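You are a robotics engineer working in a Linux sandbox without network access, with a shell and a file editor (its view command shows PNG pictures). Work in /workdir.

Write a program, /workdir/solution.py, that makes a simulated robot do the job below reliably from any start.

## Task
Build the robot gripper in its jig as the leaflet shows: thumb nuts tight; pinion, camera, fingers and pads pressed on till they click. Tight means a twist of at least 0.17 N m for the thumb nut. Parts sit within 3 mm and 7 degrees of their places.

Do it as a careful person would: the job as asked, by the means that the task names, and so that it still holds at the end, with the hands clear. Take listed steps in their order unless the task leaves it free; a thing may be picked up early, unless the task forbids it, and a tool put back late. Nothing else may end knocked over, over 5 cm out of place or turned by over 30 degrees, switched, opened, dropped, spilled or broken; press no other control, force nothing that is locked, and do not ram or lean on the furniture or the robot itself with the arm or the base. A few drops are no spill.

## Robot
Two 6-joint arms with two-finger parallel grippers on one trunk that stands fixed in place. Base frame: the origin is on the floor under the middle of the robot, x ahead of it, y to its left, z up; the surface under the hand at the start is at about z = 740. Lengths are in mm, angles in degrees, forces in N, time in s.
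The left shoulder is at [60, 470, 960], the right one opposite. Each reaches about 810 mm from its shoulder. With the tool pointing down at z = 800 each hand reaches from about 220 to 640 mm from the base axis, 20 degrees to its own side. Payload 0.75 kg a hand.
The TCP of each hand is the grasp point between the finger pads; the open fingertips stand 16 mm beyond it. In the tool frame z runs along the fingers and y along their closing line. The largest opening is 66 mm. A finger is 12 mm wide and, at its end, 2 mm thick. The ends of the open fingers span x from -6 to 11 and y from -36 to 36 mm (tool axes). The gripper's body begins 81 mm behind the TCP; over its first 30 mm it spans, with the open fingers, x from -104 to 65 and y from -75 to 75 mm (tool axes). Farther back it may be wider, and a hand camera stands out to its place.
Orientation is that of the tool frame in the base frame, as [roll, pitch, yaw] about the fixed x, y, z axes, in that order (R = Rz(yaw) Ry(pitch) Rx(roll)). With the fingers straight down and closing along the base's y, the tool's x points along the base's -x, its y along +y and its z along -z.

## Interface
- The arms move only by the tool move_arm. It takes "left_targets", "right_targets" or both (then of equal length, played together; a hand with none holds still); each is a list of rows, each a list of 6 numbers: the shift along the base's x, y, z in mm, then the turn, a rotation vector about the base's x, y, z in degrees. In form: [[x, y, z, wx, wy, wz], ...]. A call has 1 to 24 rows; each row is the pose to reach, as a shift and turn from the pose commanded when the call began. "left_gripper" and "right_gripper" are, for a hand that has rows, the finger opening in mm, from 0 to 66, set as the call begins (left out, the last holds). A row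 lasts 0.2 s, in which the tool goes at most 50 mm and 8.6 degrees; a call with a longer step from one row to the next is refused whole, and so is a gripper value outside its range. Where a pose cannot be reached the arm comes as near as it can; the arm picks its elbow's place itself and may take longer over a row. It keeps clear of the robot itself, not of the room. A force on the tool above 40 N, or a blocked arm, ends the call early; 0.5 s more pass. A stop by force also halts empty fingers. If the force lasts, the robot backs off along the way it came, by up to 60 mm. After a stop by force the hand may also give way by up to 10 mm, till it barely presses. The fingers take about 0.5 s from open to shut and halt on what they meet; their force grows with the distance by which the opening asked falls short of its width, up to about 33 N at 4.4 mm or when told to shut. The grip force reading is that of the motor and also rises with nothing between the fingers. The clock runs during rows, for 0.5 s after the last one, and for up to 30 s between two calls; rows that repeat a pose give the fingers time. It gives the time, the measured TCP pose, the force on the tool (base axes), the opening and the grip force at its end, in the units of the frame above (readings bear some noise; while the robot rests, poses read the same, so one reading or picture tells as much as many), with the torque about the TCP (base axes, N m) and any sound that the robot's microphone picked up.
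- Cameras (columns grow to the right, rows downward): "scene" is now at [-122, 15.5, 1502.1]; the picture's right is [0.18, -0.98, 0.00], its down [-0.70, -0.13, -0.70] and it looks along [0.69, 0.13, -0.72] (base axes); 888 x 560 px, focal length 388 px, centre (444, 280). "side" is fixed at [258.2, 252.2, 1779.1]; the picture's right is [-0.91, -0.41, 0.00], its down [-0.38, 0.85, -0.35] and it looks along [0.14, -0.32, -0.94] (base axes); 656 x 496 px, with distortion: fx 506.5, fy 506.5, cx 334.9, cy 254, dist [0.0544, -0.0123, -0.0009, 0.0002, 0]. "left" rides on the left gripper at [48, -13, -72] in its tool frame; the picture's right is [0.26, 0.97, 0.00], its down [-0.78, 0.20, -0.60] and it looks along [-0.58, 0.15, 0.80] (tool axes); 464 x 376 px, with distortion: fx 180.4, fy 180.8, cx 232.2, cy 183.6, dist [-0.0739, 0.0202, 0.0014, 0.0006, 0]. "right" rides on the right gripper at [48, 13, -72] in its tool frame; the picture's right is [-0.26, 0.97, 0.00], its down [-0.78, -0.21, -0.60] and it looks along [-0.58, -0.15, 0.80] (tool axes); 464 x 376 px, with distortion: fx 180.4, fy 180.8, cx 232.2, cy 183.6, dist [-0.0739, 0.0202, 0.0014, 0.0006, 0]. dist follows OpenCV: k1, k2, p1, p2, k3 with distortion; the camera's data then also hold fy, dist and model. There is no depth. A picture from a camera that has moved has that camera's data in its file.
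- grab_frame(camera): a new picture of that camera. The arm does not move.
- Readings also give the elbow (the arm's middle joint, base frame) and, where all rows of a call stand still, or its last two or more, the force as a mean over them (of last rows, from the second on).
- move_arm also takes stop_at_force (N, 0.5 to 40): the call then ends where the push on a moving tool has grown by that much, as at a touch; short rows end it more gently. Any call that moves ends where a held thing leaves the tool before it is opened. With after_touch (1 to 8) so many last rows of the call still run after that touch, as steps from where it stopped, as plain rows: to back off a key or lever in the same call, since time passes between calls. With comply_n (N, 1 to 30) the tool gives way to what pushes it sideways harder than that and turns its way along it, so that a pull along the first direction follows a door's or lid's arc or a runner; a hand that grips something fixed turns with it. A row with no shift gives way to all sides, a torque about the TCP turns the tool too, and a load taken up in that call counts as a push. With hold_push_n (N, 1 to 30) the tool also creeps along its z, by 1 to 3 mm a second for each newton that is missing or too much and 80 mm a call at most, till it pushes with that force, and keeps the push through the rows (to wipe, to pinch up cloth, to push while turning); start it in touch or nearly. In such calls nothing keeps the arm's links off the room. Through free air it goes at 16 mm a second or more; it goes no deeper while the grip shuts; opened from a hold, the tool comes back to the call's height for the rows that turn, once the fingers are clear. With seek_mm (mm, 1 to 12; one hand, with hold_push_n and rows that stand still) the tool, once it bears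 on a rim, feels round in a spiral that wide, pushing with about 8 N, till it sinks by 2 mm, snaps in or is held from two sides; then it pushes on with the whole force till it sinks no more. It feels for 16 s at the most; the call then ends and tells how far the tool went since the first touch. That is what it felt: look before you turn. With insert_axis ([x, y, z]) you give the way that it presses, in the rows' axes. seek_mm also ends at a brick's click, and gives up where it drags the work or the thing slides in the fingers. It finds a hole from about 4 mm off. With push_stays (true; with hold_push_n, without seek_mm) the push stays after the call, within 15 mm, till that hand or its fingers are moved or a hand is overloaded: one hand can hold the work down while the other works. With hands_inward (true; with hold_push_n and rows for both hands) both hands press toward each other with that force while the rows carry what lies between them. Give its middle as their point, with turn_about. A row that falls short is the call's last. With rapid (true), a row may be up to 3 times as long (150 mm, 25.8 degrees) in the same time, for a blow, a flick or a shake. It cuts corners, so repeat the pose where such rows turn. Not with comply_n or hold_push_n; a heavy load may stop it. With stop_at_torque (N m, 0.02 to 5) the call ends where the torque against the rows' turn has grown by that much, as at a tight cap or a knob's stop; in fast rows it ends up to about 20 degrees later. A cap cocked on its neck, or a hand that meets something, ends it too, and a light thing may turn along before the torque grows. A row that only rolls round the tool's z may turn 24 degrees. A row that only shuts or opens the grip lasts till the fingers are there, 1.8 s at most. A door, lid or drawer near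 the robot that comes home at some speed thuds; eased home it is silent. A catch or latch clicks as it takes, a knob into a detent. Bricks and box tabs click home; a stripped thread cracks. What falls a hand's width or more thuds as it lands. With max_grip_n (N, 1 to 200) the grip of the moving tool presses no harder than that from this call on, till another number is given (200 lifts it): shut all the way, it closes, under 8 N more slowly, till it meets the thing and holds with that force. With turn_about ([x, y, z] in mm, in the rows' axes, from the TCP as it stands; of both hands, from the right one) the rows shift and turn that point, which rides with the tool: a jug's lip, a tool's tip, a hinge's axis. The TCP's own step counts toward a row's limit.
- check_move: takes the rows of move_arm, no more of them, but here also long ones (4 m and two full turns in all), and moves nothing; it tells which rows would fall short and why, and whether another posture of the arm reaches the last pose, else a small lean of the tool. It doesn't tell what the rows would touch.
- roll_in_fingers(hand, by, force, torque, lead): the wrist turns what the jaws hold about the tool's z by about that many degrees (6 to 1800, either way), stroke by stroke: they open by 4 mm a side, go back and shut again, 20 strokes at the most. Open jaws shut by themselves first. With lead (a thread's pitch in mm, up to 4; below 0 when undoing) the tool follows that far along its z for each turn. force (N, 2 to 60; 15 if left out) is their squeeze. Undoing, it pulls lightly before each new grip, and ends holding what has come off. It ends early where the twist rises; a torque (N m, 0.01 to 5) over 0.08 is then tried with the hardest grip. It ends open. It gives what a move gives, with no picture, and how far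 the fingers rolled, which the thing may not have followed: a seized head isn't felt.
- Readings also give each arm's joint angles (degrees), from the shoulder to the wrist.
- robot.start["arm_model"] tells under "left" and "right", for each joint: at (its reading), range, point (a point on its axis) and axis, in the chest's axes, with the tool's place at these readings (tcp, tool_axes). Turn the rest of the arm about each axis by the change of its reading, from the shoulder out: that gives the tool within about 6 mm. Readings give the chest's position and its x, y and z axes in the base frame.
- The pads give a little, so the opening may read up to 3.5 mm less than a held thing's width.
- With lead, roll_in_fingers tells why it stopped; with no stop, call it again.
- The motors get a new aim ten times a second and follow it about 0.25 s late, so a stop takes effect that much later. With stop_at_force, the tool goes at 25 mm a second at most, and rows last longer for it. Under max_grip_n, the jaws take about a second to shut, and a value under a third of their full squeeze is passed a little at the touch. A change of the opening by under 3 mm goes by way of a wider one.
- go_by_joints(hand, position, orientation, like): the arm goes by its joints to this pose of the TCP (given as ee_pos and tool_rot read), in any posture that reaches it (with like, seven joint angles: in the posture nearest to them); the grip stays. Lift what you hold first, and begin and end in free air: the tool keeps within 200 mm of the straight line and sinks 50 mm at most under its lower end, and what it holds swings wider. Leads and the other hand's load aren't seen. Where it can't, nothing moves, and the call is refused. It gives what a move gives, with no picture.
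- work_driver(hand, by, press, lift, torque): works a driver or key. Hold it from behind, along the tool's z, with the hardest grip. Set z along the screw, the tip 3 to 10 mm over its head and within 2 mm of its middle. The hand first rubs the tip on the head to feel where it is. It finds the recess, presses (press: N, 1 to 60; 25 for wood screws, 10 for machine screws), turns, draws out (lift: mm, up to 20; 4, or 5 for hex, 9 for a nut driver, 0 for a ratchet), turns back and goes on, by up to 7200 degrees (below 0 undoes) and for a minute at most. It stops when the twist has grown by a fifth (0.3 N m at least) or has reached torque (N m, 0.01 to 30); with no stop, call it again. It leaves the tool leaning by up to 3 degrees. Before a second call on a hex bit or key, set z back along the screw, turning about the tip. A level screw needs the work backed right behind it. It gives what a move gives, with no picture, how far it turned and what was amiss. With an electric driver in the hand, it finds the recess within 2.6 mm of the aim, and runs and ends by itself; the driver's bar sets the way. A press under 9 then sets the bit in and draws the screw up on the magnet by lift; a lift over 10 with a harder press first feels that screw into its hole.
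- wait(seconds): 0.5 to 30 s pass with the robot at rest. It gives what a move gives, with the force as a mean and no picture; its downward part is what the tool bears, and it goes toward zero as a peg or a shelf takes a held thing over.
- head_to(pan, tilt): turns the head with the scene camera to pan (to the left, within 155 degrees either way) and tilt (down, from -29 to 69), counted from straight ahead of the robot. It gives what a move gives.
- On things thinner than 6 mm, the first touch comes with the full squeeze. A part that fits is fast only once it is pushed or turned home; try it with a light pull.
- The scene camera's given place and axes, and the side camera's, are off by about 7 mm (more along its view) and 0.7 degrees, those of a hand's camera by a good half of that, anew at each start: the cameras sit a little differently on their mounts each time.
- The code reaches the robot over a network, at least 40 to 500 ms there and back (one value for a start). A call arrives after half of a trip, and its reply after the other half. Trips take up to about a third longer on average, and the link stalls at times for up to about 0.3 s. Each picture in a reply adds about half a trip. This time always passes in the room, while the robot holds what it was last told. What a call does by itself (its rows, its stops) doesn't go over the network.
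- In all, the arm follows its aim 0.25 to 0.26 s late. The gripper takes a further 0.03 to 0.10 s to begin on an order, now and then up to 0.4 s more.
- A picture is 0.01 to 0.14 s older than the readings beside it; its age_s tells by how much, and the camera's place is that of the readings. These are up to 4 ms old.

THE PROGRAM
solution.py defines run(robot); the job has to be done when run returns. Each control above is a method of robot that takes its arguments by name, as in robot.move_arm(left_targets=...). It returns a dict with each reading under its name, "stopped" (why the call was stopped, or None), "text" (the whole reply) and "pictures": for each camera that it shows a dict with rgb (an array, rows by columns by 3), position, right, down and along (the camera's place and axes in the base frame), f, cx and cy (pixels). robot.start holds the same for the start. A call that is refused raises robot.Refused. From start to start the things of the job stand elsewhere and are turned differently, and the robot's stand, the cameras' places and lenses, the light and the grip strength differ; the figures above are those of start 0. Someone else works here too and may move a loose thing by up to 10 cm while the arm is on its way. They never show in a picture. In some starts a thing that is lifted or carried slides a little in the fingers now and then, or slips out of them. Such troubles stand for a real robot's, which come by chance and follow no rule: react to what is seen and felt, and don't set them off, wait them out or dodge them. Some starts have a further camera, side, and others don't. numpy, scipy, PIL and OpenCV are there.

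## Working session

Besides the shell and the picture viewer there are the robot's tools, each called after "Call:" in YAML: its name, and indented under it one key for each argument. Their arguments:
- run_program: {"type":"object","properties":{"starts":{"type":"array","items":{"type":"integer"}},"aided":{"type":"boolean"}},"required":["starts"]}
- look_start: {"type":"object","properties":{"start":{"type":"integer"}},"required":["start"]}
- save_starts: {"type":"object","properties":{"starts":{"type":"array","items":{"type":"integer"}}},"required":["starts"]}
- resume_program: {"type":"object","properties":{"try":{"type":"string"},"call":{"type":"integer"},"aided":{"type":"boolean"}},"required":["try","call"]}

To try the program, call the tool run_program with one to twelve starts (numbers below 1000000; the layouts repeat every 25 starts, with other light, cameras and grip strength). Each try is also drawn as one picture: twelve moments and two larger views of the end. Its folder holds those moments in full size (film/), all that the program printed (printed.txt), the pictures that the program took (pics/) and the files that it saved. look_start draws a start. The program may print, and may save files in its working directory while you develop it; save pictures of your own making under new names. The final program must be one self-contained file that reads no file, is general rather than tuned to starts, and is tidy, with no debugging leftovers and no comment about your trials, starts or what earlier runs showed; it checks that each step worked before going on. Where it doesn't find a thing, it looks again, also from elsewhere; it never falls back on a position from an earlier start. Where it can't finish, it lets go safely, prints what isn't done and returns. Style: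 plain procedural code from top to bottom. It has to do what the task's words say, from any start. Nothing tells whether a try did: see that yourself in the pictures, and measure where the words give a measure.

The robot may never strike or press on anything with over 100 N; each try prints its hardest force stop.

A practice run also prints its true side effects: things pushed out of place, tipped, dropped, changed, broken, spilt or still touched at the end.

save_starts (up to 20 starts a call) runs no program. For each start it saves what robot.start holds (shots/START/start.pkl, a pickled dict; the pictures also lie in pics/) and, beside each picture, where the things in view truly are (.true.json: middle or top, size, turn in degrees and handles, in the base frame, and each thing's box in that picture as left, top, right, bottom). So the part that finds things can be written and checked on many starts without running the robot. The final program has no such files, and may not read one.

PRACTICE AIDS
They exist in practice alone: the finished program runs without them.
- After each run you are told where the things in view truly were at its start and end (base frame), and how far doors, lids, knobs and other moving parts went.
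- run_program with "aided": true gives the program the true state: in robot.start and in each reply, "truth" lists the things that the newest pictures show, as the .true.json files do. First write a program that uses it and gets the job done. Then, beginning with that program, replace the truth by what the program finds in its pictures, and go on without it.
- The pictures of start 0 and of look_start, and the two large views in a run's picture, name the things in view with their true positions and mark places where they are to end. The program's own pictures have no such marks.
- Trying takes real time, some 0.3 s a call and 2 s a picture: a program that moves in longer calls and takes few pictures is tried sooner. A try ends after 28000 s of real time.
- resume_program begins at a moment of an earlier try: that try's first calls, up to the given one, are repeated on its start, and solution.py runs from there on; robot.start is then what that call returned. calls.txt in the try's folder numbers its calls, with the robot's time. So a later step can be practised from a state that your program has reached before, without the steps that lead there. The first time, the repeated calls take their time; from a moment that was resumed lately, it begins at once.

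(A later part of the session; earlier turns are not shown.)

```bash
cd /workdir; cat dev/src/a_geom.py dev/src/b_shapes.py
```

```text
"""Builds the robot gripper in its jig, step by step as the leaflet shows."""
import functools
import itertools
from types import SimpleNamespace

import cv2
import numpy as np
from scipy.linalg import block_diag
from scipy.spatial import ConvexHull
from scipy.spatial.transform import Rotation


class Record(SimpleNamespace):
    """Named fields; two records are equal only if they are the same one."""
    __eq__, __ne__, __hash__ = object.__eq__, object.__ne__, object.__hash__


class Trouble(Exception):
    """A step did not work."""


# ---------------------------------------------------------------- poses

UP = np.array([0.0, 0.0, 1.0])
DEG = np.pi / 180


def unit(v):
    return v / (np.linalg.norm(v, axis=-1, keepdims=True) + 1e-12)


def dot(a, b):
    return np.einsum("...i,...i->...", a, b)


def turn(x, y, z):
    """Rotation matrix of a rotation vector in degrees."""
    return cv2.Rodrigues(np.array([x, y, z], float) * DEG)[0]


def turn_vector(R):
    return Rotation.from_matrix(R).as_rotvec(degrees=True)


def frame(position=(0, 0, 0), R=np.eye(3)):
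    T = np.eye(4)
    T[:3, :3], T[:3, 3] = R, position
    return T


def standing(x, y, z, yaw=0.0):
    return frame((x, y, z), turn(0, 0, yaw))


def inverse(T):
    return frame(-T[:3, :3].T @ T[:3, 3], T[:3, :3].T)


def apply(T, points):
    return np.asarray(points, float) @ T[:3, :3].T + T[:3, 3]


def raised(T, height):
    return frame(T[:3, 3] + height * UP, T[:3, :3])


def nudged(T, step):
    """T after a shift and a turn about its own origin, both in base axes."""
    return frame(T[:3, 3] + step[:3], turn(*step[3:]) @ T[:3, :3])


def offset(A, B):
    """The step that takes pose A to pose B."""
    return np.r_[B[:3, 3] - A[:3, 3], turn_vector(B[:3, :3] @ A[:3, :3].T)]


def yaw_of(T):
    return np.arctan2(T[1, 0] - T[0, 1], T[0, 0] + T[1, 1]) / DEG


def tilt_of(T):
    return np.arccos(np.clip(T[2, 2], -1, 1)) / DEG


def wrap(angle, period=360.0):
    return (angle + period / 2) % period - period / 2


# ---------------------------------------------------------------- shapes made of convex solids

def rect(x0, x1, y0, y1, z):
    return np.array([[x0, y0, z], [x1, y0, z], [x1, y1, z], [x0, y1, z]], float)


def ring(radius, z, x=0.0, y=0.0, sides=16):
    a = (np.arange(sides) + 0.5) * 2 * np.pi / sides
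    radius = radius * 2 / (1 + np.cos(np.pi / sides))
    return np.c_[x + radius * np.cos(a), y + radius * np.sin(a), np.full(sides, float(z))]


def box(stuff, x0, x1, y0, y1, z0, z1, fillet=0.0):
    return stuff, np.vstack([rect(x0, x1, y0, y1, z0), rect(x0, x1, y0, y1, z1)]), fillet


def lathe(stuff, profile, x=0.0, y=0.0):
    sides = 20 if max(r for r, _ in profile) > 5 else 12
    return stuff, np.vstack([ring(r, z, x, y, sides) for r, z in profile]), 0.0


def faces_and_edges(points):
    hull = ConvexHull(points)
    planes, face = [], []
    for equation in hull.equations:
        same = [k for k, plane in enumerate(planes) if plane[:3] @ equation[:3] > 0.99999]
        face.append(same[0] if same else len(planes))
        if not same:
            planes.append(equation)
    edges = [(*sorted(set(hull.simplices[i]) & set(hull.simplices[j])), planes[face[i]][:3], planes[face[j]][:3])
             for i, around in enumerate(hull.neighbors) for j in around if face[i] < face[j]]
    return np.array(planes), edges


def gaps(shape, points):
    """Distance of points from each solid of a shape, below zero inside."""
    return np.maximum.reduceat(points @ shape.planes[:, :3].T + shape.planes[:, 3], shape.first, axis=1)


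def make_shape(solids, rims=(), spacing=2.0):
    """Planes and edge samples of convex solids; rims are outlines of holes in faces that look up."""
    planes, edges, corners = [], [], []
    for number, (_, points, fillet) in enumerate(solids):
        own_planes, own_edges = faces_and_edges(points)
        planes.append(own_planes)
        edges += [(len(corners) + a, len(corners) + b, n, m, fillet, number) for a, b, n, m in own_edges]
        corners += list(points)
    for rim in rims:
        edges += [(len(corners) + k, len(corners) + (k + 1) % len(rim), UP, UP, 0.0, -1) for k in range(len(rim))]
        corners += list(rim)
    corners, samples = np.array(corners), []
    for edge in edges:
        length = np.linalg.norm(corners[edge[0]] - corners[edge[1]])
        count = max(1, round(length / (spacing if length > 45 else min(spacing, 2.5))))
        samples += [(*edge, (k + 0.5) / count, length / count) for k in range(count)]
    a, b, n, m, fillet, owner, share, length = map(np.array, zip(*samples))
    middle = (corners.min(0) + corners.max(0)) / 2
    shape = Record(solids=solids, planes=np.vstack(planes), first=np.cumsum([0] + [len(p) for p in planes[:-1]]),
                   corners=corners, middle=middle, radius=np.linalg.norm(corners - middle, axis=1).max())
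    at = corners[a] + share[:, None] * (corners[b] - corners[a])
    along = unit(corners[b] - corners[a])

    # An edge along which two solids of one stuff lie flush does not show.
    a_round = (np.arange(8) + 0.5) * np.pi / 4
    probes = at[:, None] + 0.15 * (np.cos(a_round)[:, None] * n[:, None]
                                   + np.sin(a_round)[:, None] * np.cross(along, n)[:, None])
    inside = (gaps(shape, probes.reshape(-1, 3)) < 0).reshape(len(at), 8, -1)
    stuffs = np.array([solid[0] for solid in solids])
    alike = (inside & (stuffs[owner][:, None] == stuffs)[:, None]).any(2).sum(1)
    shared = inside.any(1).sum(1) > 1
    keep = (owner < 0) | ~((shared & (alike == 4)) | inside.any(2).all(1))
    smooth = (owner >= 0) & (dot(n, m) > 0.85)
    fields = dict(at=at, along=along, n=n, m=m, fillet=fillet * ~shared, smooth=smooth, length=length,
                  owner=owner, a=a, b=b, share=share)
    shape.edges = Record(**{key: value[keep] for key, value in fields.items()})

    # Probes are the points by which a shape is painted and tested for room.
    spread = (owner >= 0) & (np.linalg.norm(corners[b] - corners[a], axis=1) > 6) & (np.arange(len(at)) % 2 == 0)
    shape.probes = np.vstack([solid[1] for solid in solids] + [at[spread]])
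    owners = np.r_[np.repeat(np.arange(len(solids)), [len(solid[1]) for solid in solids]), owner[spread]]
    shape.members = [np.flatnonzero(owners == number) for number in range(len(solids))]
    return shape


def least_gap(shape, points, cap):
    points = points[(abs(points - shape.middle) < shape.corners.max(0) - shape.middle + cap).all(1)]
    return min(gaps(shape, points).min(), cap) if len(points) else cap


def clearance(shape, T, bodies, cap):
    """The least gap between a shape at a pose and some bodies, but no more than cap."""
    gap, middle = cap, apply(T, shape.middle)
    for body in bodies:
        if np.linalg.norm(apply(body.T, body.shape.middle) - middle) < shape.radius + body.shape.radius + cap:
            between = inverse(body.T) @ T
            gap = min(gap, least_gap(body.shape, apply(between, shape.probes), cap),
                      least_gap(shape, apply(inverse(between), body.shape.probes), cap))
    return gap


def cast(shape, T, eye, targets, grow=0.0):
    """Where rays from eye through targets enter a shape, as a share of the way there, and which solid."""
    origin = (eye - T[:3, 3]) @ T[:3, :3]
    rays = (targets - eye) @ T[:3, :3]
    share, which = np.full(len(rays), np.inf), np.zeros(len(rays), int)
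    towards = shape.middle - origin
    near = towards @ towards - np.maximum(unit(rays) @ towards, 0) ** 2 < (shape.radius + abs(grow)) ** 2
    if near.any():
        normals = shape.planes[:, :3]
        height = (normals @ origin + shape.planes[:, 3] - grow).astype(np.float32)[:, None]
        slope = (normals @ rays[near].T + 1e-9).astype(np.float32)
        t = -height / slope
        enter = np.maximum.reduceat(np.where(slope < 0, t, -np.inf), shape.first)
        leave = np.minimum.reduceat(np.where(slope > 0, t, np.inf), shape.first)
        enter[(enter > leave) | (enter < 0)] = np.inf
        share[near], which[near] = enter.min(0), enter.argmin(0)
    return share, which


# ---------------------------------------------------------------- the robot's hand, the jig and the parts

def finger_solids(opening):
    blade = [(x, y, 15.8) for x in (8.25, -1.6) for y in (0.1, 2.0)]
    blade += [(-27.5, 7.3, -57), (20.6, 6.1, -45), (-27.5, 28.5, -57), (20.6, 28.5, -45)]
    knuckle = [(17.5 + 9.9 * np.sin(a), y, -50 + 9.9 * np.cos(a)) for a in np.arange(-10, 170, 15) * DEG for y in (6.3, 26.6)]
    root = [(x, y, z) for x in (-18.7, 20.7) for y in (7.7, 24.5) for z in (-57, -85)]
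    return [("robot", (np.array(points) + [0, opening / 2, 0]) * [1, side, 1], 0.0)
            for side in (-1, 1) for points in (blade, knuckle, root)]


def palm_solids(side):
    block = apply(frame((-81, 0, -104), turn(0, 25, 0)), box("", -21, 21, -22, 22, -24, 0)[1])
    camera = apply(frame((55, 15 * side, -82), turn(0, 0, 15 * side) @ turn(0, -37, 0)), box("", -9, 9, -9, 9, -9, 9)[1])
    return [box("robot", -23, 24, -70, 70, -100, -81), box("robot", -62, 45, -30, 30, -135, -100),
            box("robot", -26, 26, -32, 32, -225, -135), ("robot", block, 0.0), ("robot", camera, 0.0)]


def jig_model():
    solids = [box("wood", -115, 115, -55.2, 55.2, 0, 7)]
    solids += [box("wood", 85.6 * s, 97.5 * s, -20, 20, 7, 22.8) for s in (-1, 1)]
    solids += [box("wood", 48.2 * s, 76 * s, 29.5 * t, 41.5 * t, 7, 22.8) for s in (-1, 1) for t in (-1, 1)]
    return solids, []


def housing_model():
    solids = [box("grey", -84.8, 84.8, -28.9, 28.9, 0, 36)]
    solids += [lathe("steel", [(2.9, 36), (2.9, 79), (2.3, 79.6)], x) for x in (-72, 72)]
    return solids, [rect(26.35, 41.65, -19.5, 19.5, 36), rect(-30.65, 10.65, -10.45, 10.45, 36),
                    rect(-59.55, -40.45, -16.5, 16.5, 36)]


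def frustum(stuff, x, y, levels, shift=0.0):
    """A block of half widths x and y, drawn in by some millimetres at each of its levels."""
    return stuff, np.vstack([rect(shift - x + d, shift + x - d, d - y, y - d, z) for d, z in levels]), 0.0


def pack_model(stuff, x, y):
    return [frustum(stuff, x, y, [(1.1, 0), (0, 1.1), (0, 39.4)])], []


def servo_model():
    return [frustum("black", 19.85, 9.85, [(0.8, 0), (0, 0.8), (0, 8.8)]), box("red", -19.85, 19.85, -9.85, 9.85, 8.8, 28.6),
            box("black", -19.85, 19.85, -9.85, 9.85, 28.6, 39), lathe("black", [(5.6, 39), (5.6, 44.4)], 10),
            lathe("brass", [(2.85, 44.4), (2.85, 53.9), (2.05, 54.9)], 10)], []


def deck_model():
    solids = [box("white", -84.9, 84.9, -28.9, 28.9, 0, 11.5)]
    solids += [lathe("steel", [(2.4, 11.5), (2.4, 21.5), (1.9, 22)], 0, y) for y in (-23.45, 23.45)]
    for s, t in itertools.product((-1, 1), (-1, 1)):
        solids += [box("white", 14.2 * s, 51.8 * s, 17.8 * t, 20.15 * t, 11.5, 16.25),
                   box("white", 13.2 * s, 19.8 * s, 6.05 * t, 8.35 * t, 11.5, 16.25)]
    return solids, [ring(6.4, 11.5), ring(3.7, 11.5, -72), ring(3.7, 11.5, 72)]


def cover_model():
    solids = [box("steel", -84.8, 84.8, -28.75, 28.75, 0, 7), lathe("steel", [(2.95, 7), (2.95, 14.3), (2.4, 14.9)])]
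    return solids, [ring(3.8, 7, x) for x in (-72, 72)] + [rect(24.4 * s, 51.6 * s, -5.9, 5.9, 7) for s in (-1, 1)]


def tube_model(stuff, radius, height, bore):
    return [lathe(stuff, [(radius, 0.1), (radius, height)])], [ring(bore, height, sides=12)]


def rack_model(stuff):
    return [box(stuff, -62.85, -7.05, 9.3, 16.9, 0, 11.9), box(stuff, -7.05, 6.95, -6.9, 16.9, 0, 11.9),
            box(stuff, -5, 5, -5, 5, 11.9, 32.3)], []


def camera_model():
    return [lathe("black", [(11.8, 0.2), (11.8, 13.8)]), lathe("black", [(7.25, 13.8), (7.25, 19)])], []


def nut_model():
    return [lathe("brass", [(7.45, 0), (7.45, 11.8)]), lathe("brass", [(11.7, 11.8), (11.7, 21.8)])], [ring(2.85, 21.8, sides=12)]


def finger_model(stuff):
    slope = np.vstack([rect(-10.8, 10.7, -10.5, 10.5, 16), rect(-10.8, 2.7, -10.5, 10.5, 39.9)])
    return [box(stuff, -10.8, 10.8, -10.75, 10.75, 0, 16, 1.0), (stuff, slope, 1.0),
            box(stuff, -8.65, -0.7, -7.95, 7.95, 39.9, 59.2)], []


def pad_model(stuff):
    a = (np.arange(12) + 0.5) * np.pi / 6
    x, y = 4.8 * np.sign(np.cos(a)) + 3.28 * np.cos(a), 8.8 * np.sign(np.sin(a)) + 3.28 * np.sin(a)
    return [(stuff, np.vstack([np.c_[x, y, np.full(12, z)] for z in (0.2, 25.9)]), 1.0)], []


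MODELS = {"jig": jig_model(), "housing": housing_model(), "deck": deck_model(), "cover": cover_model(),
          "battery": pack_model("yellow", 9, 15.95), "controller": pack_model("green", 7, 18.9), "servo": servo_model(),
          "pinion": tube_model("brass", 9.0, 10.9, 2.95), "roller": tube_model("steel", 6.1, 11, 2.6),
          "spacer": tube_model("black", 7.75, 12.7, 3.2), "palm camera": camera_model(), "thumb nut": nut_model(),
          "blue rack": rack_model("blue"), "orange rack": rack_model("orange"),
          "blue finger": finger_model("blue"), "orange finger": finger_model("orange"),
          "blue pad": pad_model("blue"), "orange pad": pad_model("orange"),
          "left palm": (palm_solids(-1), []), "right palm": (palm_solids(1), [])}


# The turn about its upright axis after which a part is the same again; 0 for round parts.
SYMMETRY = {"pinion": 0, "roller": 0, "spacer": 0, "palm camera": 0, "thumb nut": 0, "battery": 180, "controller": 180,
            "deck": 180, "cover": 180, "blue pad": 180, "orange pad": 180}


@functools.cache
def shape_of(kind):
    return make_shape(*MODELS[kind])


@functools.cache
def fingers_shape(opening):
    return make_shape(finger_solids(opening))


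@functools.cache
def rests_of(kind):
    """The poses in which a part can rest with its middle over the origin, upright first."""
    shape = shape_of(kind)
    hulls = [ConvexHull(solid[1]) for solid in shape.solids]
    centre = np.average([hull.points.mean(0) for hull in hulls], 0, [hull.volume for hull in hulls])
    planes = faces_and_edges(shape.corners)[0]
    feet = centre - (planes @ np.r_[centre, 1])[:, None] * planes[:, :3]
    downs = planes[(np.c_[feet, np.ones(len(feet))] @ planes.T).max(1) < 1e-3, :3]
    if SYMMETRY.get(kind) == 0:
        downs = [-UP, np.array([1.0, 0, 0])] + [UP] * (len(shape.solids) > 1)
    elif kind in SYMMETRY:
        downs = downs[downs @ [1, 0.1, 0] > -0.01]
    rests = []
    for down in sorted(downs, key=lambda d: d[2]):
        R = Rotation.align_vectors([-UP], [down])[0].as_matrix()
        heights = shape.corners @ R[2]
        foot = shape.corners[heights < heights.min() + 0.3]
        if SYMMETRY.get(kind) == 0 or np.linalg.svd(foot - foot.mean(0))[1][1] > 4:
            rests.append(frame((*-(R @ shape.middle)[:2], -heights.min()), R))
    return rests
```

```bash
cd /workdir; cat dev/src/c_vision.py dev/src/d_world.py dev/src/e_arms.py
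```

```text
# ---------------------------------------------------------------- pictures

def make_view(picture):
    """A picture with its lens, its camera's pose and its brightness and hue channels."""
    axes = np.array([picture["right"], picture["down"], picture["along"]], float).T
    rgb = np.ascontiguousarray(picture["rgb"])
    return Record(rgb=rgb, soft=cv2.GaussianBlur(rgb.astype(np.float32), (0, 0), 0.6), distances=None, colours=None,
                  T=frame(picture["position"], Rotation.from_matrix(axes).as_matrix()),
                  f=np.array([picture["f"], picture.get("fy", picture["f"])], float),
                  c=np.array([picture["cx"], picture["cy"]], float) - PIXEL_SHIFT,
                  dist=np.array(picture.get("dist", np.zeros(5)), float))


PIXEL_SHIFT = 0.5


def project(view, points):
    """Pixels and depths of points."""
    local = (points - view.T[:3, 3]) @ view.T[:3, :3]
    depth = np.maximum(local[..., 2], 1.0)
    x, y = np.clip(local[..., 0] / depth, -3, 3), np.clip(local[..., 1] / depth, -3, 3)
    k1, k2, p1, p2, _ = view.dist
    r = np.minimum(x * x + y * y, 4.0)
    gain = 1 + r * (k1 + r * k2)
    bent = np.stack([x * gain + 2 * p1 * x * y + p2 * (r + 2 * x * x),
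                     y * gain + p1 * (r + 2 * y * y) + 2 * p2 * x * y], -1)
    return bent * view.f + view.c, depth


def sight_lines(view, pixels):
    bent = (np.asarray(pixels, float).reshape(-1, 1, 2) - view.c) / view.f
    flat = cv2.undistortPoints(bent, np.eye(3), view.dist).reshape(-1, 2)
    return np.c_[flat, np.ones(len(flat))] @ view.T[:3, :3].T


def on_level(view, pixels, z):
    lines, eye = sight_lines(view, pixels), view.T[:3, 3]
    return eye + lines * ((z - eye[2]) / np.minimum(lines[:, 2:], -1e-3))


def in_picture(view, pixels, border=3):
    rows, columns = view.rgb.shape[:2]
    return (pixels >= border).all(-1) & (pixels[..., 0] < columns - 1 - border) & (pixels[..., 1] < rows - 1 - border)


def sample(image, pixels):
    pixels = pixels.astype(np.float32)
    return cv2.remap(image, pixels[..., 0], pixels[..., 1], cv2.INTER_LINEAR, borderMode=cv2.BORDER_REPLICATE)


def unhidden(view, points, bodies, own=None):
    eye = view.T[:3, 3]
    limit = 1 - 0.6 / np.linalg.norm(points - eye, axis=1)
    free = np.ones(len(points), bool)
    for body in bodies:
        if free.any():
            free[free] = cast(body.shape, body.T, eye, points[free], -0.08 if body is own else body.halo)[0] > limit[free]
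    return free


def pixel_slopes(view, points, pixels):
    """How the pixels of points move per millimetre along each base axis."""
    return (project(view, points[:, None] + 0.01 * np.eye(3))[0] - pixels[:, None]) / 0.01


def outline(view, body, bodies, shown=None):
    """The edge samples of a body that a view shows, or those that it is known to show."""
    edges, T = body.shape.edges, body.T
    sight = unit(apply(inverse(T), view.T[:3, 3]) - edges.at)
    face_n, face_m = dot(edges.n, sight), dot(edges.m, sight)
    contour = (face_n > 0) != (face_m > 0)
    index = np.flatnonzero(contour | (~edges.smooth & (np.minimum(face_n, face_m) > 0.1)))
    if shown is not None:
        index, bodies = shown, []
    n, m, along = edges.n[index], edges.m[index], edges.along[index]
    side = unit(np.cross(along, sight[index]))
    side *= np.where(dot(side, n + m) < 0, -1, 1)[:, None]
    bulge = np.where(contour[index, None], side, unit(n + m)) - (n + m) / (1 + dot(n, m))[:, None]
    points = apply(T, edges.at[index] + edges.fillet[index, None] * bulge)
    pixels, depth = project(view, points)
    keep = in_picture(view, pixels) & (depth > 15)
    keep[keep] = unhidden(view, apply(T, edges.at[index[keep]]), bodies, body)
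    if body.kind == "hand":
        keep &= np.isinf(cast(body.shape, T, view.T[:3, 3], apply(T, edges.at[index] + 0.2 * side))[0])
    index, points, pixels = index[keep], points[keep], pixels[keep]
    slopes = pixel_slopes(view, points, pixels)
    tangent = np.einsum("ni,nij->nj", along[keep] @ T[:3, :3].T, slopes)
    normal = unit(tangent)[:, ::-1] * [1, -1]
    normal *= np.where(dot(normal, np.einsum("ni,nij->nj", side[keep] @ T[:3, :3].T, slopes)) < 0, -1, 1)[:, None]
    return Record(index=index, points=points, pixels=pixels, normal=normal, slopes=slopes,
                  length=np.linalg.norm(tangent, axis=1) * edges.length[index], contour=contour[index])


def find_edges(view, line, reach):
    """For each sample: how far along its normal the picture has an edge, and how clear that is."""
    steps = np.arange(-reach - 1.5, reach + 1.6, 0.5)
    tangent = line.normal[:, ::-1] * [1, -1] * np.clip(line.length / 3, 0.7, 2.0)[:, None]
    across = line.pixels[:, None] + steps[:, None] * line.normal[:, None]
    colours = sum(sample(view.soft, across + k * tangent[:, None]) for k in (-1, 0, 1)) / 3
    slope = np.linalg.norm(colours[:, 2:] - colours[:, :-2], axis=2)
    slope = (slope[:, 2:] + 2 * slope[:, 1:-1] + slope[:, :-2]) / 4
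    before, here, after = slope[:, :-2], slope[:, 1:-1], slope[:, 2:]
    noise = 3.0 + 0.025 * colours.mean((1, 2))[:, None]
    clear = here ** 2 / (here ** 2 + noise ** 2)
    merit = ((here >= before) & (here > after)) * clear * here ** 0.4 * np.exp(-0.8 * (steps[3:-3] / reach) ** 2)
    best = np.arange(len(merit)), merit.argmax(1)
    bend = np.minimum(before[best] - 2 * here[best] + after[best], -1e-6)
    found = steps[3:-3][best[1]] + np.clip(0.25 * (before[best] - after[best]) / bend, -0.25, 0.25)
    return found, (merit[best] > 0) * clear[best] ** 2


def lever(points, pivot, slopes):
    """Pixel motion per step (mm, degrees) of a pose that carries the points."""
    return np.concatenate([slopes, np.cross((points - pivot)[:, :, None], slopes, axis=1) * DEG], axis=1)


def edge_distances(view):
    """For eight edge directions, each pixel's distance from the nearest edge that runs so."""
    if view.distances is None:
        image = 16 * np.sqrt(cv2.GaussianBlur(view.soft, (0, 0), 0.8) + 6)
        dx, dy = cv2.Sobel(image, -1, 1, 0), cv2.Sobel(image, -1, 0, 1)
        xx, yy, xy = dot(dx, dx), dot(dy, dy), dot(dx, dy)
        angle, strength = np.arctan2(2 * xy, xx - yy) / 2, 8 * np.hypot(xx - yy, 2 * xy) ** 0.5
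        floor = max(2.6 * np.median(strength[::3, ::3]), 150)
        edge = cv2.Canny((strength * np.cos(angle)).astype(np.int16), (strength * np.sin(angle)).astype(np.int16),
                         floor, 1.8 * floor, L2gradient=True) > 0
        view.distances = np.array([
            cv2.distanceTransform((~(edge & (abs(wrap(angle / DEG - 22.5 * k, 180)) < 24))).astype(np.uint8), cv2.DIST_L2, 3)
            for k in range(8)]).clip(0, 100).astype(np.float16)
    return view.distances


def match(view, line, poses, blur):
    """How well an outline meets the picture's edges after each of many rigid motions, from 0 to 1."""
    points = line.points @ poses[:, :3, :3].transpose(0, 2, 1) + poses[:, None, :3, 3]
    pixels = project(view, points)[0]
    shown = in_picture(view, pixels, 1)
    column, row = np.rint(pixels * shown[..., None]).astype(int).transpose(2, 0, 1)
    direction = np.rint(np.arctan2(line.normal[:, 1], line.normal[:, 0]) * 8 / np.pi).astype(int) % 8
    near = 1 / (1 + (edge_distances(view)[direction, row, column] / np.float32(blur)) ** 2)
    return np.where(shown, near, 0.3).mean(1)


def motions(steps, pivot):
    """Rigid motions that shift by steps[:, :3] and turn by steps[:, 3:] about a pivot."""
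    poses = np.tile(np.eye(4), (len(steps), 1, 1))
    poses[:, :3, :3] = Rotation.from_rotvec(steps[:, 3:] * DEG).as_matrix()
    poses[:, :3, 3] = pivot + steps[:, :3] - poses[:, :3, :3] @ pivot
    return poses


def search(view, body, line, spread):
    """The rigid motion of a body, within a spread, that best lays its outline on the picture."""
    picked = np.searchsorted(np.cumsum(line.length), (np.arange(80) + 0.5) / 80 * line.length.sum())
    line = Record(**{key: value[picked] for key, value in vars(line).items()})
    J = np.einsum("nij,nj->ni", lever(line.points, PIVOT, line.slopes), line.normal) @ spread
    effect, axes = np.linalg.eigh(J.T @ J / len(J))
    blur = max(np.sqrt(effect.sum()) / 3, 1.5)
    guesses = RANDOM.normal(size=(int(np.clip(400 * blur, 400, 2500)), 6))
    while True:
        fit = match(view, line, motions(guesses @ spread.T, PIVOT), min(blur, 6.0))
        order = np.argsort(0.004 * dot(guesses, guesses) - fit)[:max(len(guesses) // 12, 20)]
        if blur < 1.3:
            return motions(guesses[order[:1]] @ spread.T, PIVOT)[0]
        blur *= 0.72
        jitter = RANDOM.normal(size=(len(order), 9, 6)) / np.sqrt(4 + 2.5 * abs(effect) / blur ** 2) @ axes.T
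        jitter[:, 0] = 0
        guesses = (guesses[order, None] + jitter).reshape(-1, 6)


RANDOM = np.random.default_rng(0)


# ---------------------------------------------------------------- the arms' geometry

SHOULDERS = {"left": np.array([60.0, 470.0, 960.0]), "right": np.array([60.0, -470.0, 960.0])}
JOINT_SIGNS = {"left": np.array([-1, 1, 1, -1, 1, -1]), "right": np.ones(6)}
LINKS = np.array([305.85, 300.0, 199.74])
ELBOW_BEND = 11.227
JOINT_LOW = np.array([-170, -95, 27, -168, 7, -169])
JOINT_HIGH = np.array([170, 66, 172, 168, 120, 169])


def about(axis, degrees):
    """Rotation matrices about the x, y or z axis (0, 1, 2) for one angle or many."""
    angle = np.asarray(degrees, float) * DEG
    i, j = (axis + 1) % 3, (axis + 2) % 3
    R = np.zeros(angle.shape + (3, 3))
    R[..., axis, axis] = 1
    R[..., i, i] = R[..., j, j] = np.cos(angle)
    R[..., j, i], R[..., i, j] = np.sin(angle), -np.sin(angle)
    return R


def chain(hand, q, links=LINKS):
    """The tool's pose, the places of shoulder, elbow, wrist and TCP, and the six joint axes."""
    waist = about(2, q[0])
    forearm = waist @ about(1, q[1] + q[2])
    rolled = forearm @ about(2, q[3])
    tool = rolled @ about(1, q[4]) @ about(2, q[5])
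    ways = np.array([waist @ about(1, q[1] + ELBOW_BEND)[:, 2], forearm[:, 2], tool[:, 2]])
    places = np.cumsum(np.vstack([SHOULDERS[hand], ways * links[:, None]]), axis=0)
    return frame(places[3], tool), places, np.array([UP, waist[:, 1], waist[:, 1], ways[1], rolled[:, 1], ways[2]])


def solve_joints(hand, T, links=LINKS):
    """Joint angles for one tool pose or many; out of reach, the elbow comes out nearly straight."""
    wrist = T[..., :3, 3] - T[..., :3, 2] * links[2] - SHOULDERS[hand]
    bend = np.arccos(np.clip((dot(wrist, wrist) - links[0] ** 2 - links[1] ** 2) / (2 * links[0] * links[1]), -1, 0.978))
    waist = np.arctan2(wrist[..., 1], wrist[..., 0]) / DEG
    upper = (np.arctan2(np.hypot(wrist[..., 0], wrist[..., 1]), wrist[..., 2])
             - np.arctan2(links[1] * np.sin(bend), links[0] + links[1] * np.cos(bend))) / DEG
    M = np.swapaxes(about(2, waist) @ about(1, upper + bend / DEG), -1, -2) @ T[..., :3, :3]
    return np.stack([waist, upper - ELBOW_BEND, bend / DEG + ELBOW_BEND, np.arctan2(M[..., 1, 2], M[..., 0, 2]) / DEG,
                     np.arccos(np.clip(M[..., 2, 2], -1, 1)) / DEG, np.arctan2(M[..., 2, 1], -M[..., 2, 0]) / DEG], -1)


def jacobian(hand, q, point):
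    """The step (mm, degrees) of a point on the tool per degree of each joint."""
    _, places, axes = chain(hand, q)
    return np.c_[np.cross(axes, point - places[[0, 0, 1, 2, 2, 2]]) * DEG, axes].T


def weight_torques(hand, q):
    """Roughly the torque of the arm's own weight about each joint, in N m."""
    _, places, axes = chain(hand, q)
    lumps = places[:3] + np.diff(places, axis=0) * np.array([[0.7], [0.55], [0.45]])
    return np.array([np.array([8.0, 7.3, 7.0])[link:] @ np.cross(UP, lumps[link:] - places[link]) @ axis / 1000
                     for link, axis in zip((0, 0, 1, 2, 2, 2), axes)])


# ---------------------------------------------------------------- what is known of the world
#
# Every body hangs on a parent: the table, the housing, a tool. One Kalman filter holds how
# unsure each of these poses is, together with each arm's errors: six joint offsets, six
# flexes under its own weight and three link lengths.

TABLE = 740.0
PIVOT = np.array([500.0, 0.0, 780.0])
ARM_ERRORS = [1.2, 1.2, 1.2, 3, 3, 3.5, 0, 0.05, 0.08, 0.3, 0.3, 0, 1, 1, 0.7]
DRIFT = np.array([1.0, 1.0, 1.0, 0.3, 0.3, 0.3])
world = Record()


def new_slot(sigma):
    start = len(world.cov)
    world.cov = block_diag(world.cov, np.diag(np.square(sigma)))
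    return slice(start, len(world.cov))


def own_twists(T):
    """Turns a step in a pose's own axes into a shift and a turn about PIVOT."""
    twists = np.zeros((6, 6))
    x, y, z = (T[:3, 3] - PIVOT) * DEG
    twists[:3, :3] = twists[3:, 3:] = T[:3, :3]
    twists[:3, 3:] = np.array([[0, -z, y], [z, 0, -x], [-y, x, 0]]) @ T[:3, :3]
    return twists


def add_body(kind, parent, local, sigma):
    body = Record(kind=kind, parent=parent, local=local, slot=new_slot(sigma), halo=-0.08,
                  shape=shape_of(kind) if kind in MODELS else None, known=True, built=False)
    world.bodies.append(body)
    refresh()
    return body


def true_joints(arm, q, torques):
    return q + arm.errors[:6] + arm.errors[6:12] * torques


def refresh():
    """Works out each body's pose T, and J, how that pose moves with the filter's state."""
    for body in world.bodies:
        body.T = None
    for arm in world.arms:
        T, arm.places, axes = chain(arm.hand, true_joints(arm, arm.q, arm.torques), LINKS + arm.errors[12:])
        twists = np.c_[np.cross(arm.places[[0, 0, 1, 2, 2, 2]] - PIVOT, axes) * DEG, axes].T
        stretches = np.c_[unit(np.diff(arm.places, axis=0)), np.zeros((3, 3))].T
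        arm.T, arm.J = T, np.zeros((6, len(world.cov)))
        arm.J[:, arm.slot] = np.c_[twists, twists * arm.torques, stretches]
    for body in world.bodies:
        work_out(body)


def work_out(body):
    if body.T is not None:
        return
    if body.parent is None:
        body.T, body.J = body.local, np.zeros((6, len(world.cov)))
    else:
        work_out(body.parent)
        body.T, body.J = body.parent.T @ body.local, body.parent.J.copy()
    body.J[:, body.slot] += own_twists(body.T)


def remember():
    return [body.local for body in world.bodies], [arm.errors for arm in world.arms]


def correct(memory, step):
    """Sets the state to a remembered one plus a step."""
    for body, local in zip(world.bodies, memory[0]):
        own = step[body.slot]
        body.local = local @ frame(own[:3], turn(*own[3:])) if own.any() else local
    for arm, errors in zip(world.arms, memory[1]):
        arm.errors = errors + step[arm.slot]
    refresh()


def save_state():
    return remember(), world.cov.copy()


def load_state(state):
    world.cov = state[1].copy()
    correct(state[0], np.zeros(len(world.cov)))


def measure(H, surprise, sigma):
    """Takes in that H times the state is off by so much."""
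    gain = np.linalg.solve(H @ world.cov @ H.T + np.diag(np.square(sigma)), H @ world.cov).T
    world.cov = world.cov - gain @ (H @ world.cov)
    world.cov = (world.cov + world.cov.T) / 2
    correct(remember(), gain @ surprise)


def loosen(body, sigma, axes=None):
    """Adds doubt about a body's pose, in its own axes or in those of another pose."""
    spread = np.diag(sigma) if axes is None else np.linalg.solve(own_twists(body.T), own_twists(axes)) * sigma
    world.cov[body.slot, body.slot] += spread @ spread.T


def fade(body, kept):
    world.cov[body.slot] *= kept
    world.cov[:, body.slot] *= kept


def suppose(body, parent, T, sigma):
    """Forgets what was known of a body's pose and starts from a guess."""
    body.parent, body.local = parent, T if parent is None else inverse(parent.T) @ T
    fade(body, 0.0)
    loosen(body, sigma)
    refresh()


def hang(body, parent, sigma):
    """Lets a body ride on another parent from now on."""
    change = np.eye(len(world.cov))
    change[body.slot] = np.linalg.solve(own_twists(body.T), body.J - parent.J)
    world.cov = change @ world.cov @ change.T
    body.parent, body.local = parent, inverse(parent.T) @ body.T
    loosen(body, sigma)
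    refresh()


def doubt(body, other):
    """Standard deviations of one body's pose against another's, in its own axes."""
    H = np.linalg.solve(own_twists(body.T), body.J - other.J)
    return np.sqrt(np.maximum(dot(H @ world.cov, H), 0))


def solid_bodies():
    return [body for body in world.bodies if body.shape is not None and body.known]


# ---------------------------------------------------------------- moving the arms
#
# A joint sags under the arm's weight and sticks within a band about its aim, so each aim is
# set off by that much from the angle that is wanted. A push is asked for by a further offset.

SAG = np.array([0, 0.15, 0.15, 1.4, 0.5, 0])
BAND = np.array([0.17, 0.8, 0.42, 0.05, 0.17, 0.17])
STIFFNESS = np.array([43, 105, 200, 78, 37, 10]) * DEG
MOUNTS = {"left": frame((48.6, -12.8, -73.5), turn(-31.2, -24.0, 72.4)),
          "right": frame((48.6, 12.8, -73.5), turn(-25.7, -33.4, 100.8))}
MARGINS = np.array([3, 3, 9, 3, 4, 3])
TIP = np.array([3.3, 0, 15.8])


def read_pose(hand):
    rotation = Rotation.from_euler("xyz", world.reply[hand + "_tool_rot"], degrees=True)
    return frame(world.reply[hand + "_ee_pos"], rotation.as_matrix())


def sharpened(hand, q, T):
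    """Joint angles near q that agree with the finer reading of the tool's pose."""
    rough = chain(hand, q)[0]
    J = jacobian(hand, q, rough[:3, 3])
    return q + np.linalg.solve(J.T @ J + np.eye(6), J.T @ offset(rough, T))


def read_joints(hand):
    return sharpened(hand, np.delete(world.reply[hand + "_joint angles"], 2) * JOINT_SIGNS[hand], read_pose(hand))


def add_arm(hand):
    q = read_joints(hand)
    arm = Record(hand=hand, side=np.sign(SHOULDERS[hand][1]), q=q, torques=weight_torques(hand, q), errors=np.zeros(15),
                 slot=new_slot(ARM_ERRORS), aim=q, aim_lost=True, opening=66.0, held=None,
                 mount=inverse(read_pose(hand)) @ make_view(world.reply["pictures"][hand]).T)
    world.arms.append(arm)
    arm.tool = add_body("hand", arm, np.eye(4), DRIFT)
    arm.palm = add_body(hand + " palm", arm.tool, np.eye(4), np.zeros(6))
    arm.camera = add_body("camera", arm.tool, MOUNTS[hand], [3.2, 3.2, 3.8, 0.4, 0.4, 0.4])
    arm.tool.shape, arm.tool.halo, arm.palm.halo = fingers_shape(66), 0.6, 3.0


def other_arm(arm):
    return world.arms[arm is world.arms[0]]


def take_reply(reply):
    world.reply = reply
    world.heard += reply["text"]
    for arm in world.arms:
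        q = read_joints(arm.hand)
        moved = offset(chain(arm.hand, arm.q)[0], chain(arm.hand, q)[0])
        kept = 0.999 * np.exp(-np.linalg.norm(moved / [250, 250, 250, 50, 50, 50]))
        fade(arm.tool, kept)
        loosen(arm.tool, DRIFT * np.sqrt(1 - kept ** 2))
        arm.tool.local = nudged(np.eye(4), kept * offset(np.eye(4), arm.tool.local))
        arm.q, arm.torques, arm.opening = q, weight_torques(arm.hand, q), reply[arm.hand + "_opening"]
        arm.tool.shape = fingers_shape(max(round(arm.opening), 0))
    refresh()


def reset_aim(arm):
    """Makes the commanded pose the one that is read now."""
    q = solve_joints(arm.hand, read_pose(arm.hand)).clip(JOINT_LOW - MARGINS, JOINT_HIGH + 3)
    T = chain(arm.hand, q)[0]
    try:
        take_reply(world.robot.go_by_joints(
            hand=arm.hand, position=T[:3, 3].tolist(), like=np.insert(q * JOINT_SIGNS[arm.hand], 2, 0).tolist(),
            orientation=Rotation.from_matrix(T[:3, :3]).as_euler("xyz", degrees=True).tolist()))
        arm.aim, arm.aim_lost = q, bool(world.reply["stopped"])
    except world.robot.Refused:
        log('  RESET REFUSED')
        arm.aim_lost = True


def check_loads():
    for arm in world.arms:
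        if arm.held and (arm.opening < arm.width - 4.2 or "left the tool" in world.reply["text"]):
            hang(arm.held, world.table, np.zeros(6))
            part, arm.held = arm.held, None
            raise Trouble(f"the {part.kind} slipped out")


def drive(arm, aims, opening=None, rest=0, pace=1.0, **options):
    """Takes the arm's aim through a list of joint angles; tells whether it went all the way."""
    if arm.aim_lost:
        reset_aim(arm)
    path = [arm.aim]
    for aim in aims:
        start, aim = path[-1], np.clip(aim, JOINT_LOW - MARGINS, JOINT_HIGH + 3)
        rates = [jacobian(arm.hand, q, chain(arm.hand, q)[1][3]) @ (aim - start) for q in np.linspace(start, aim, 5)]
        rows = max((np.linalg.norm(np.reshape(rates, (-1, 2, 3)), axis=2) / [46, 8]).max(), abs(aim - start).max() / 14)
        count = int(rows / pace) + 1
        path += list(np.linspace(start, aim, count + 1)[1:])
    path = path[1:] + path[-1:] * rest
    if opening is not None:
        options[arm.hand + "_gripper"] = float(np.clip(opening, 0, 66))
    for first in range(0, len(path), 24):
        begin = chain(arm.hand, arm.aim)[0]
        options[arm.hand + "_targets"] = [offset(begin, chain(arm.hand, q)[0]).tolist() for q in path[first:first + 24]]
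        take_reply(world.robot.move_arm(**options))
        world.stopped = world.reply["stopped"]
        short = bool(world.stopped) or "out of reach" in world.reply["text"]
        arm.aim, arm.aim_lost = arm.q if short else path[first:first + 24][-1], short or arm.aim_lost
        check_loads()
        if short:
            return False
    return True


def joints_for(arm, T):
    """The joint readings at which the tool truly has a pose, or each of many."""
    q = solve_joints(arm.hand, T @ inverse(arm.tool.local), LINKS + arm.errors[12:])
    return q - arm.errors[:6] - arm.errors[6:12] * (weight_torques(arm.hand, q) if q.ndim == 1 else arm.torques)


def joints_near(arm, T, q):
    return q + wrap(joints_for(arm, T) - q)


def pose_at(arm, q):
    return chain(arm.hand, true_joints(arm, q, arm.torques), LINKS + arm.errors[12:])[0] @ arm.tool.local


def aim_for(arm, q, way):
    """The aim that brings the joints to q when they arrive moving that way (-1 to 1)."""
    return q - weight_torques(arm.hand, q) * SAG + BAND * way


def aim_at(arm, T, near):
    return near + wrap(solve_joints(arm.hand, T) - near)


def aims_through(arm, stations):
    """The aims that take the joints through a list of angles in free air."""
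    aims, last, way = [], arm.q, None
    for q in stations:
        before, way = way, np.clip((q - last) / 0.04, -1, 1)
        if before is None or abs(way - before) @ BAND > 0.5:
            aims.append(aim_for(arm, last, 0.8 * way))
        aims.append(aim_for(arm, q, way))
        last = q

    # A turn of under half a degree is ignored unless it comes by way of a larger one.
    before, after = (chain(arm.hand, aim)[0] for aim in aims[-2:])
    if np.linalg.norm(offset(before, after)[3:]) < 0.6:
        turned = aim_at(arm, frame(before[:3, 3], after[:3, :3]), aims[-1])
        aims[-2:-1] = [turned - [0, 0, 0, 0, 0, np.copysign(1.1, way[5])], turned]
    return aims


def go(arm, stations, opening=None, rest=2, pace=1.0):
    if drive(arm, aims_through(arm, stations), opening, rest, pace):
        return
    if world.stopped or not drive(arm, aims_through(arm, stations[-2:]), opening, rest, pace):
        raise Trouble(f"the {arm.hand} arm was stopped on its way")


def glide(arm, poses, opening=None, rest=2, pace=0.3):
    """Takes the tool through poses close by."""
    go(arm, [joints_near(arm, T, arm.q) for T in poses], opening, rest, pace)


def sink(arm, step, further=0.0):
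    """Goes on down by a step, mending small errors on the way. The aim does not turn, as every turn adds scatter."""
    T, places, axes = chain(arm.hand, arm.q)
    outward = np.cross(axes[1], UP)
    slack = (arm.q[0] - arm.aim[0] + BAND[0] * np.clip(step @ axes[1] / 0.3, -1, 1)) * DEG
    sideways = step @ axes[1] + slack * (apply(T, TIP) - places[0]) @ outward
    limit = abs(step[2]) / 6
    shift = sideways * axes[1] + np.clip(step @ outward, -limit, limit) * outward + step[2] * UP
    T = nudged(chain(arm.hand, arm.aim)[0], np.r_[shift, 0, 0, 0])
    aims = [aim_at(arm, raised(T, -depth), arm.aim) for depth in np.arange(0, further + 0.1, 1.25)]
    if not drive(arm, aims, rest=1, pace=0.1):
        raise Trouble(f"the {arm.hand} arm was stopped in a small step")


def push_offset(arm, point, force):
    """The offset of the aims at which a point on the tool bears down with a force."""
    return jacobian(arm.hand, arm.q, point)[2] * -force / 1000 / DEG / STIFFNESS


def relax(arm):
    """Takes all push out of the aims, so that the arm stays where it is."""
    drive(arm, [aim_for(arm, arm.q, 0)], pace=0.6)


def grip(arm, opening, squeeze=200.0):
    drive(arm, [arm.aim], opening, rest=3, max_grip_n=squeeze)


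def leaning(heading, lean, roll=0.0):
    """The tool's axes when its fingers point down and by lean toward a heading."""
    return about(2, heading) @ about(1, -np.asarray(lean)) @ np.diag([-1.0, 1, -1]) @ about(2, roll)


def heading_to(arm, point):
    return np.arctan2(point[1] - SHOULDERS[arm.hand][1], point[0] - SHOULDERS[arm.hand][0]) / DEG


def within_limits(q):
    return ((q > JOINT_LOW) & (q < JOINT_HIGH)).all(-1)


def parking(arm):
    return frame((330, 400 * arm.side, 980), leaning(-15 * arm.side, 10))
```

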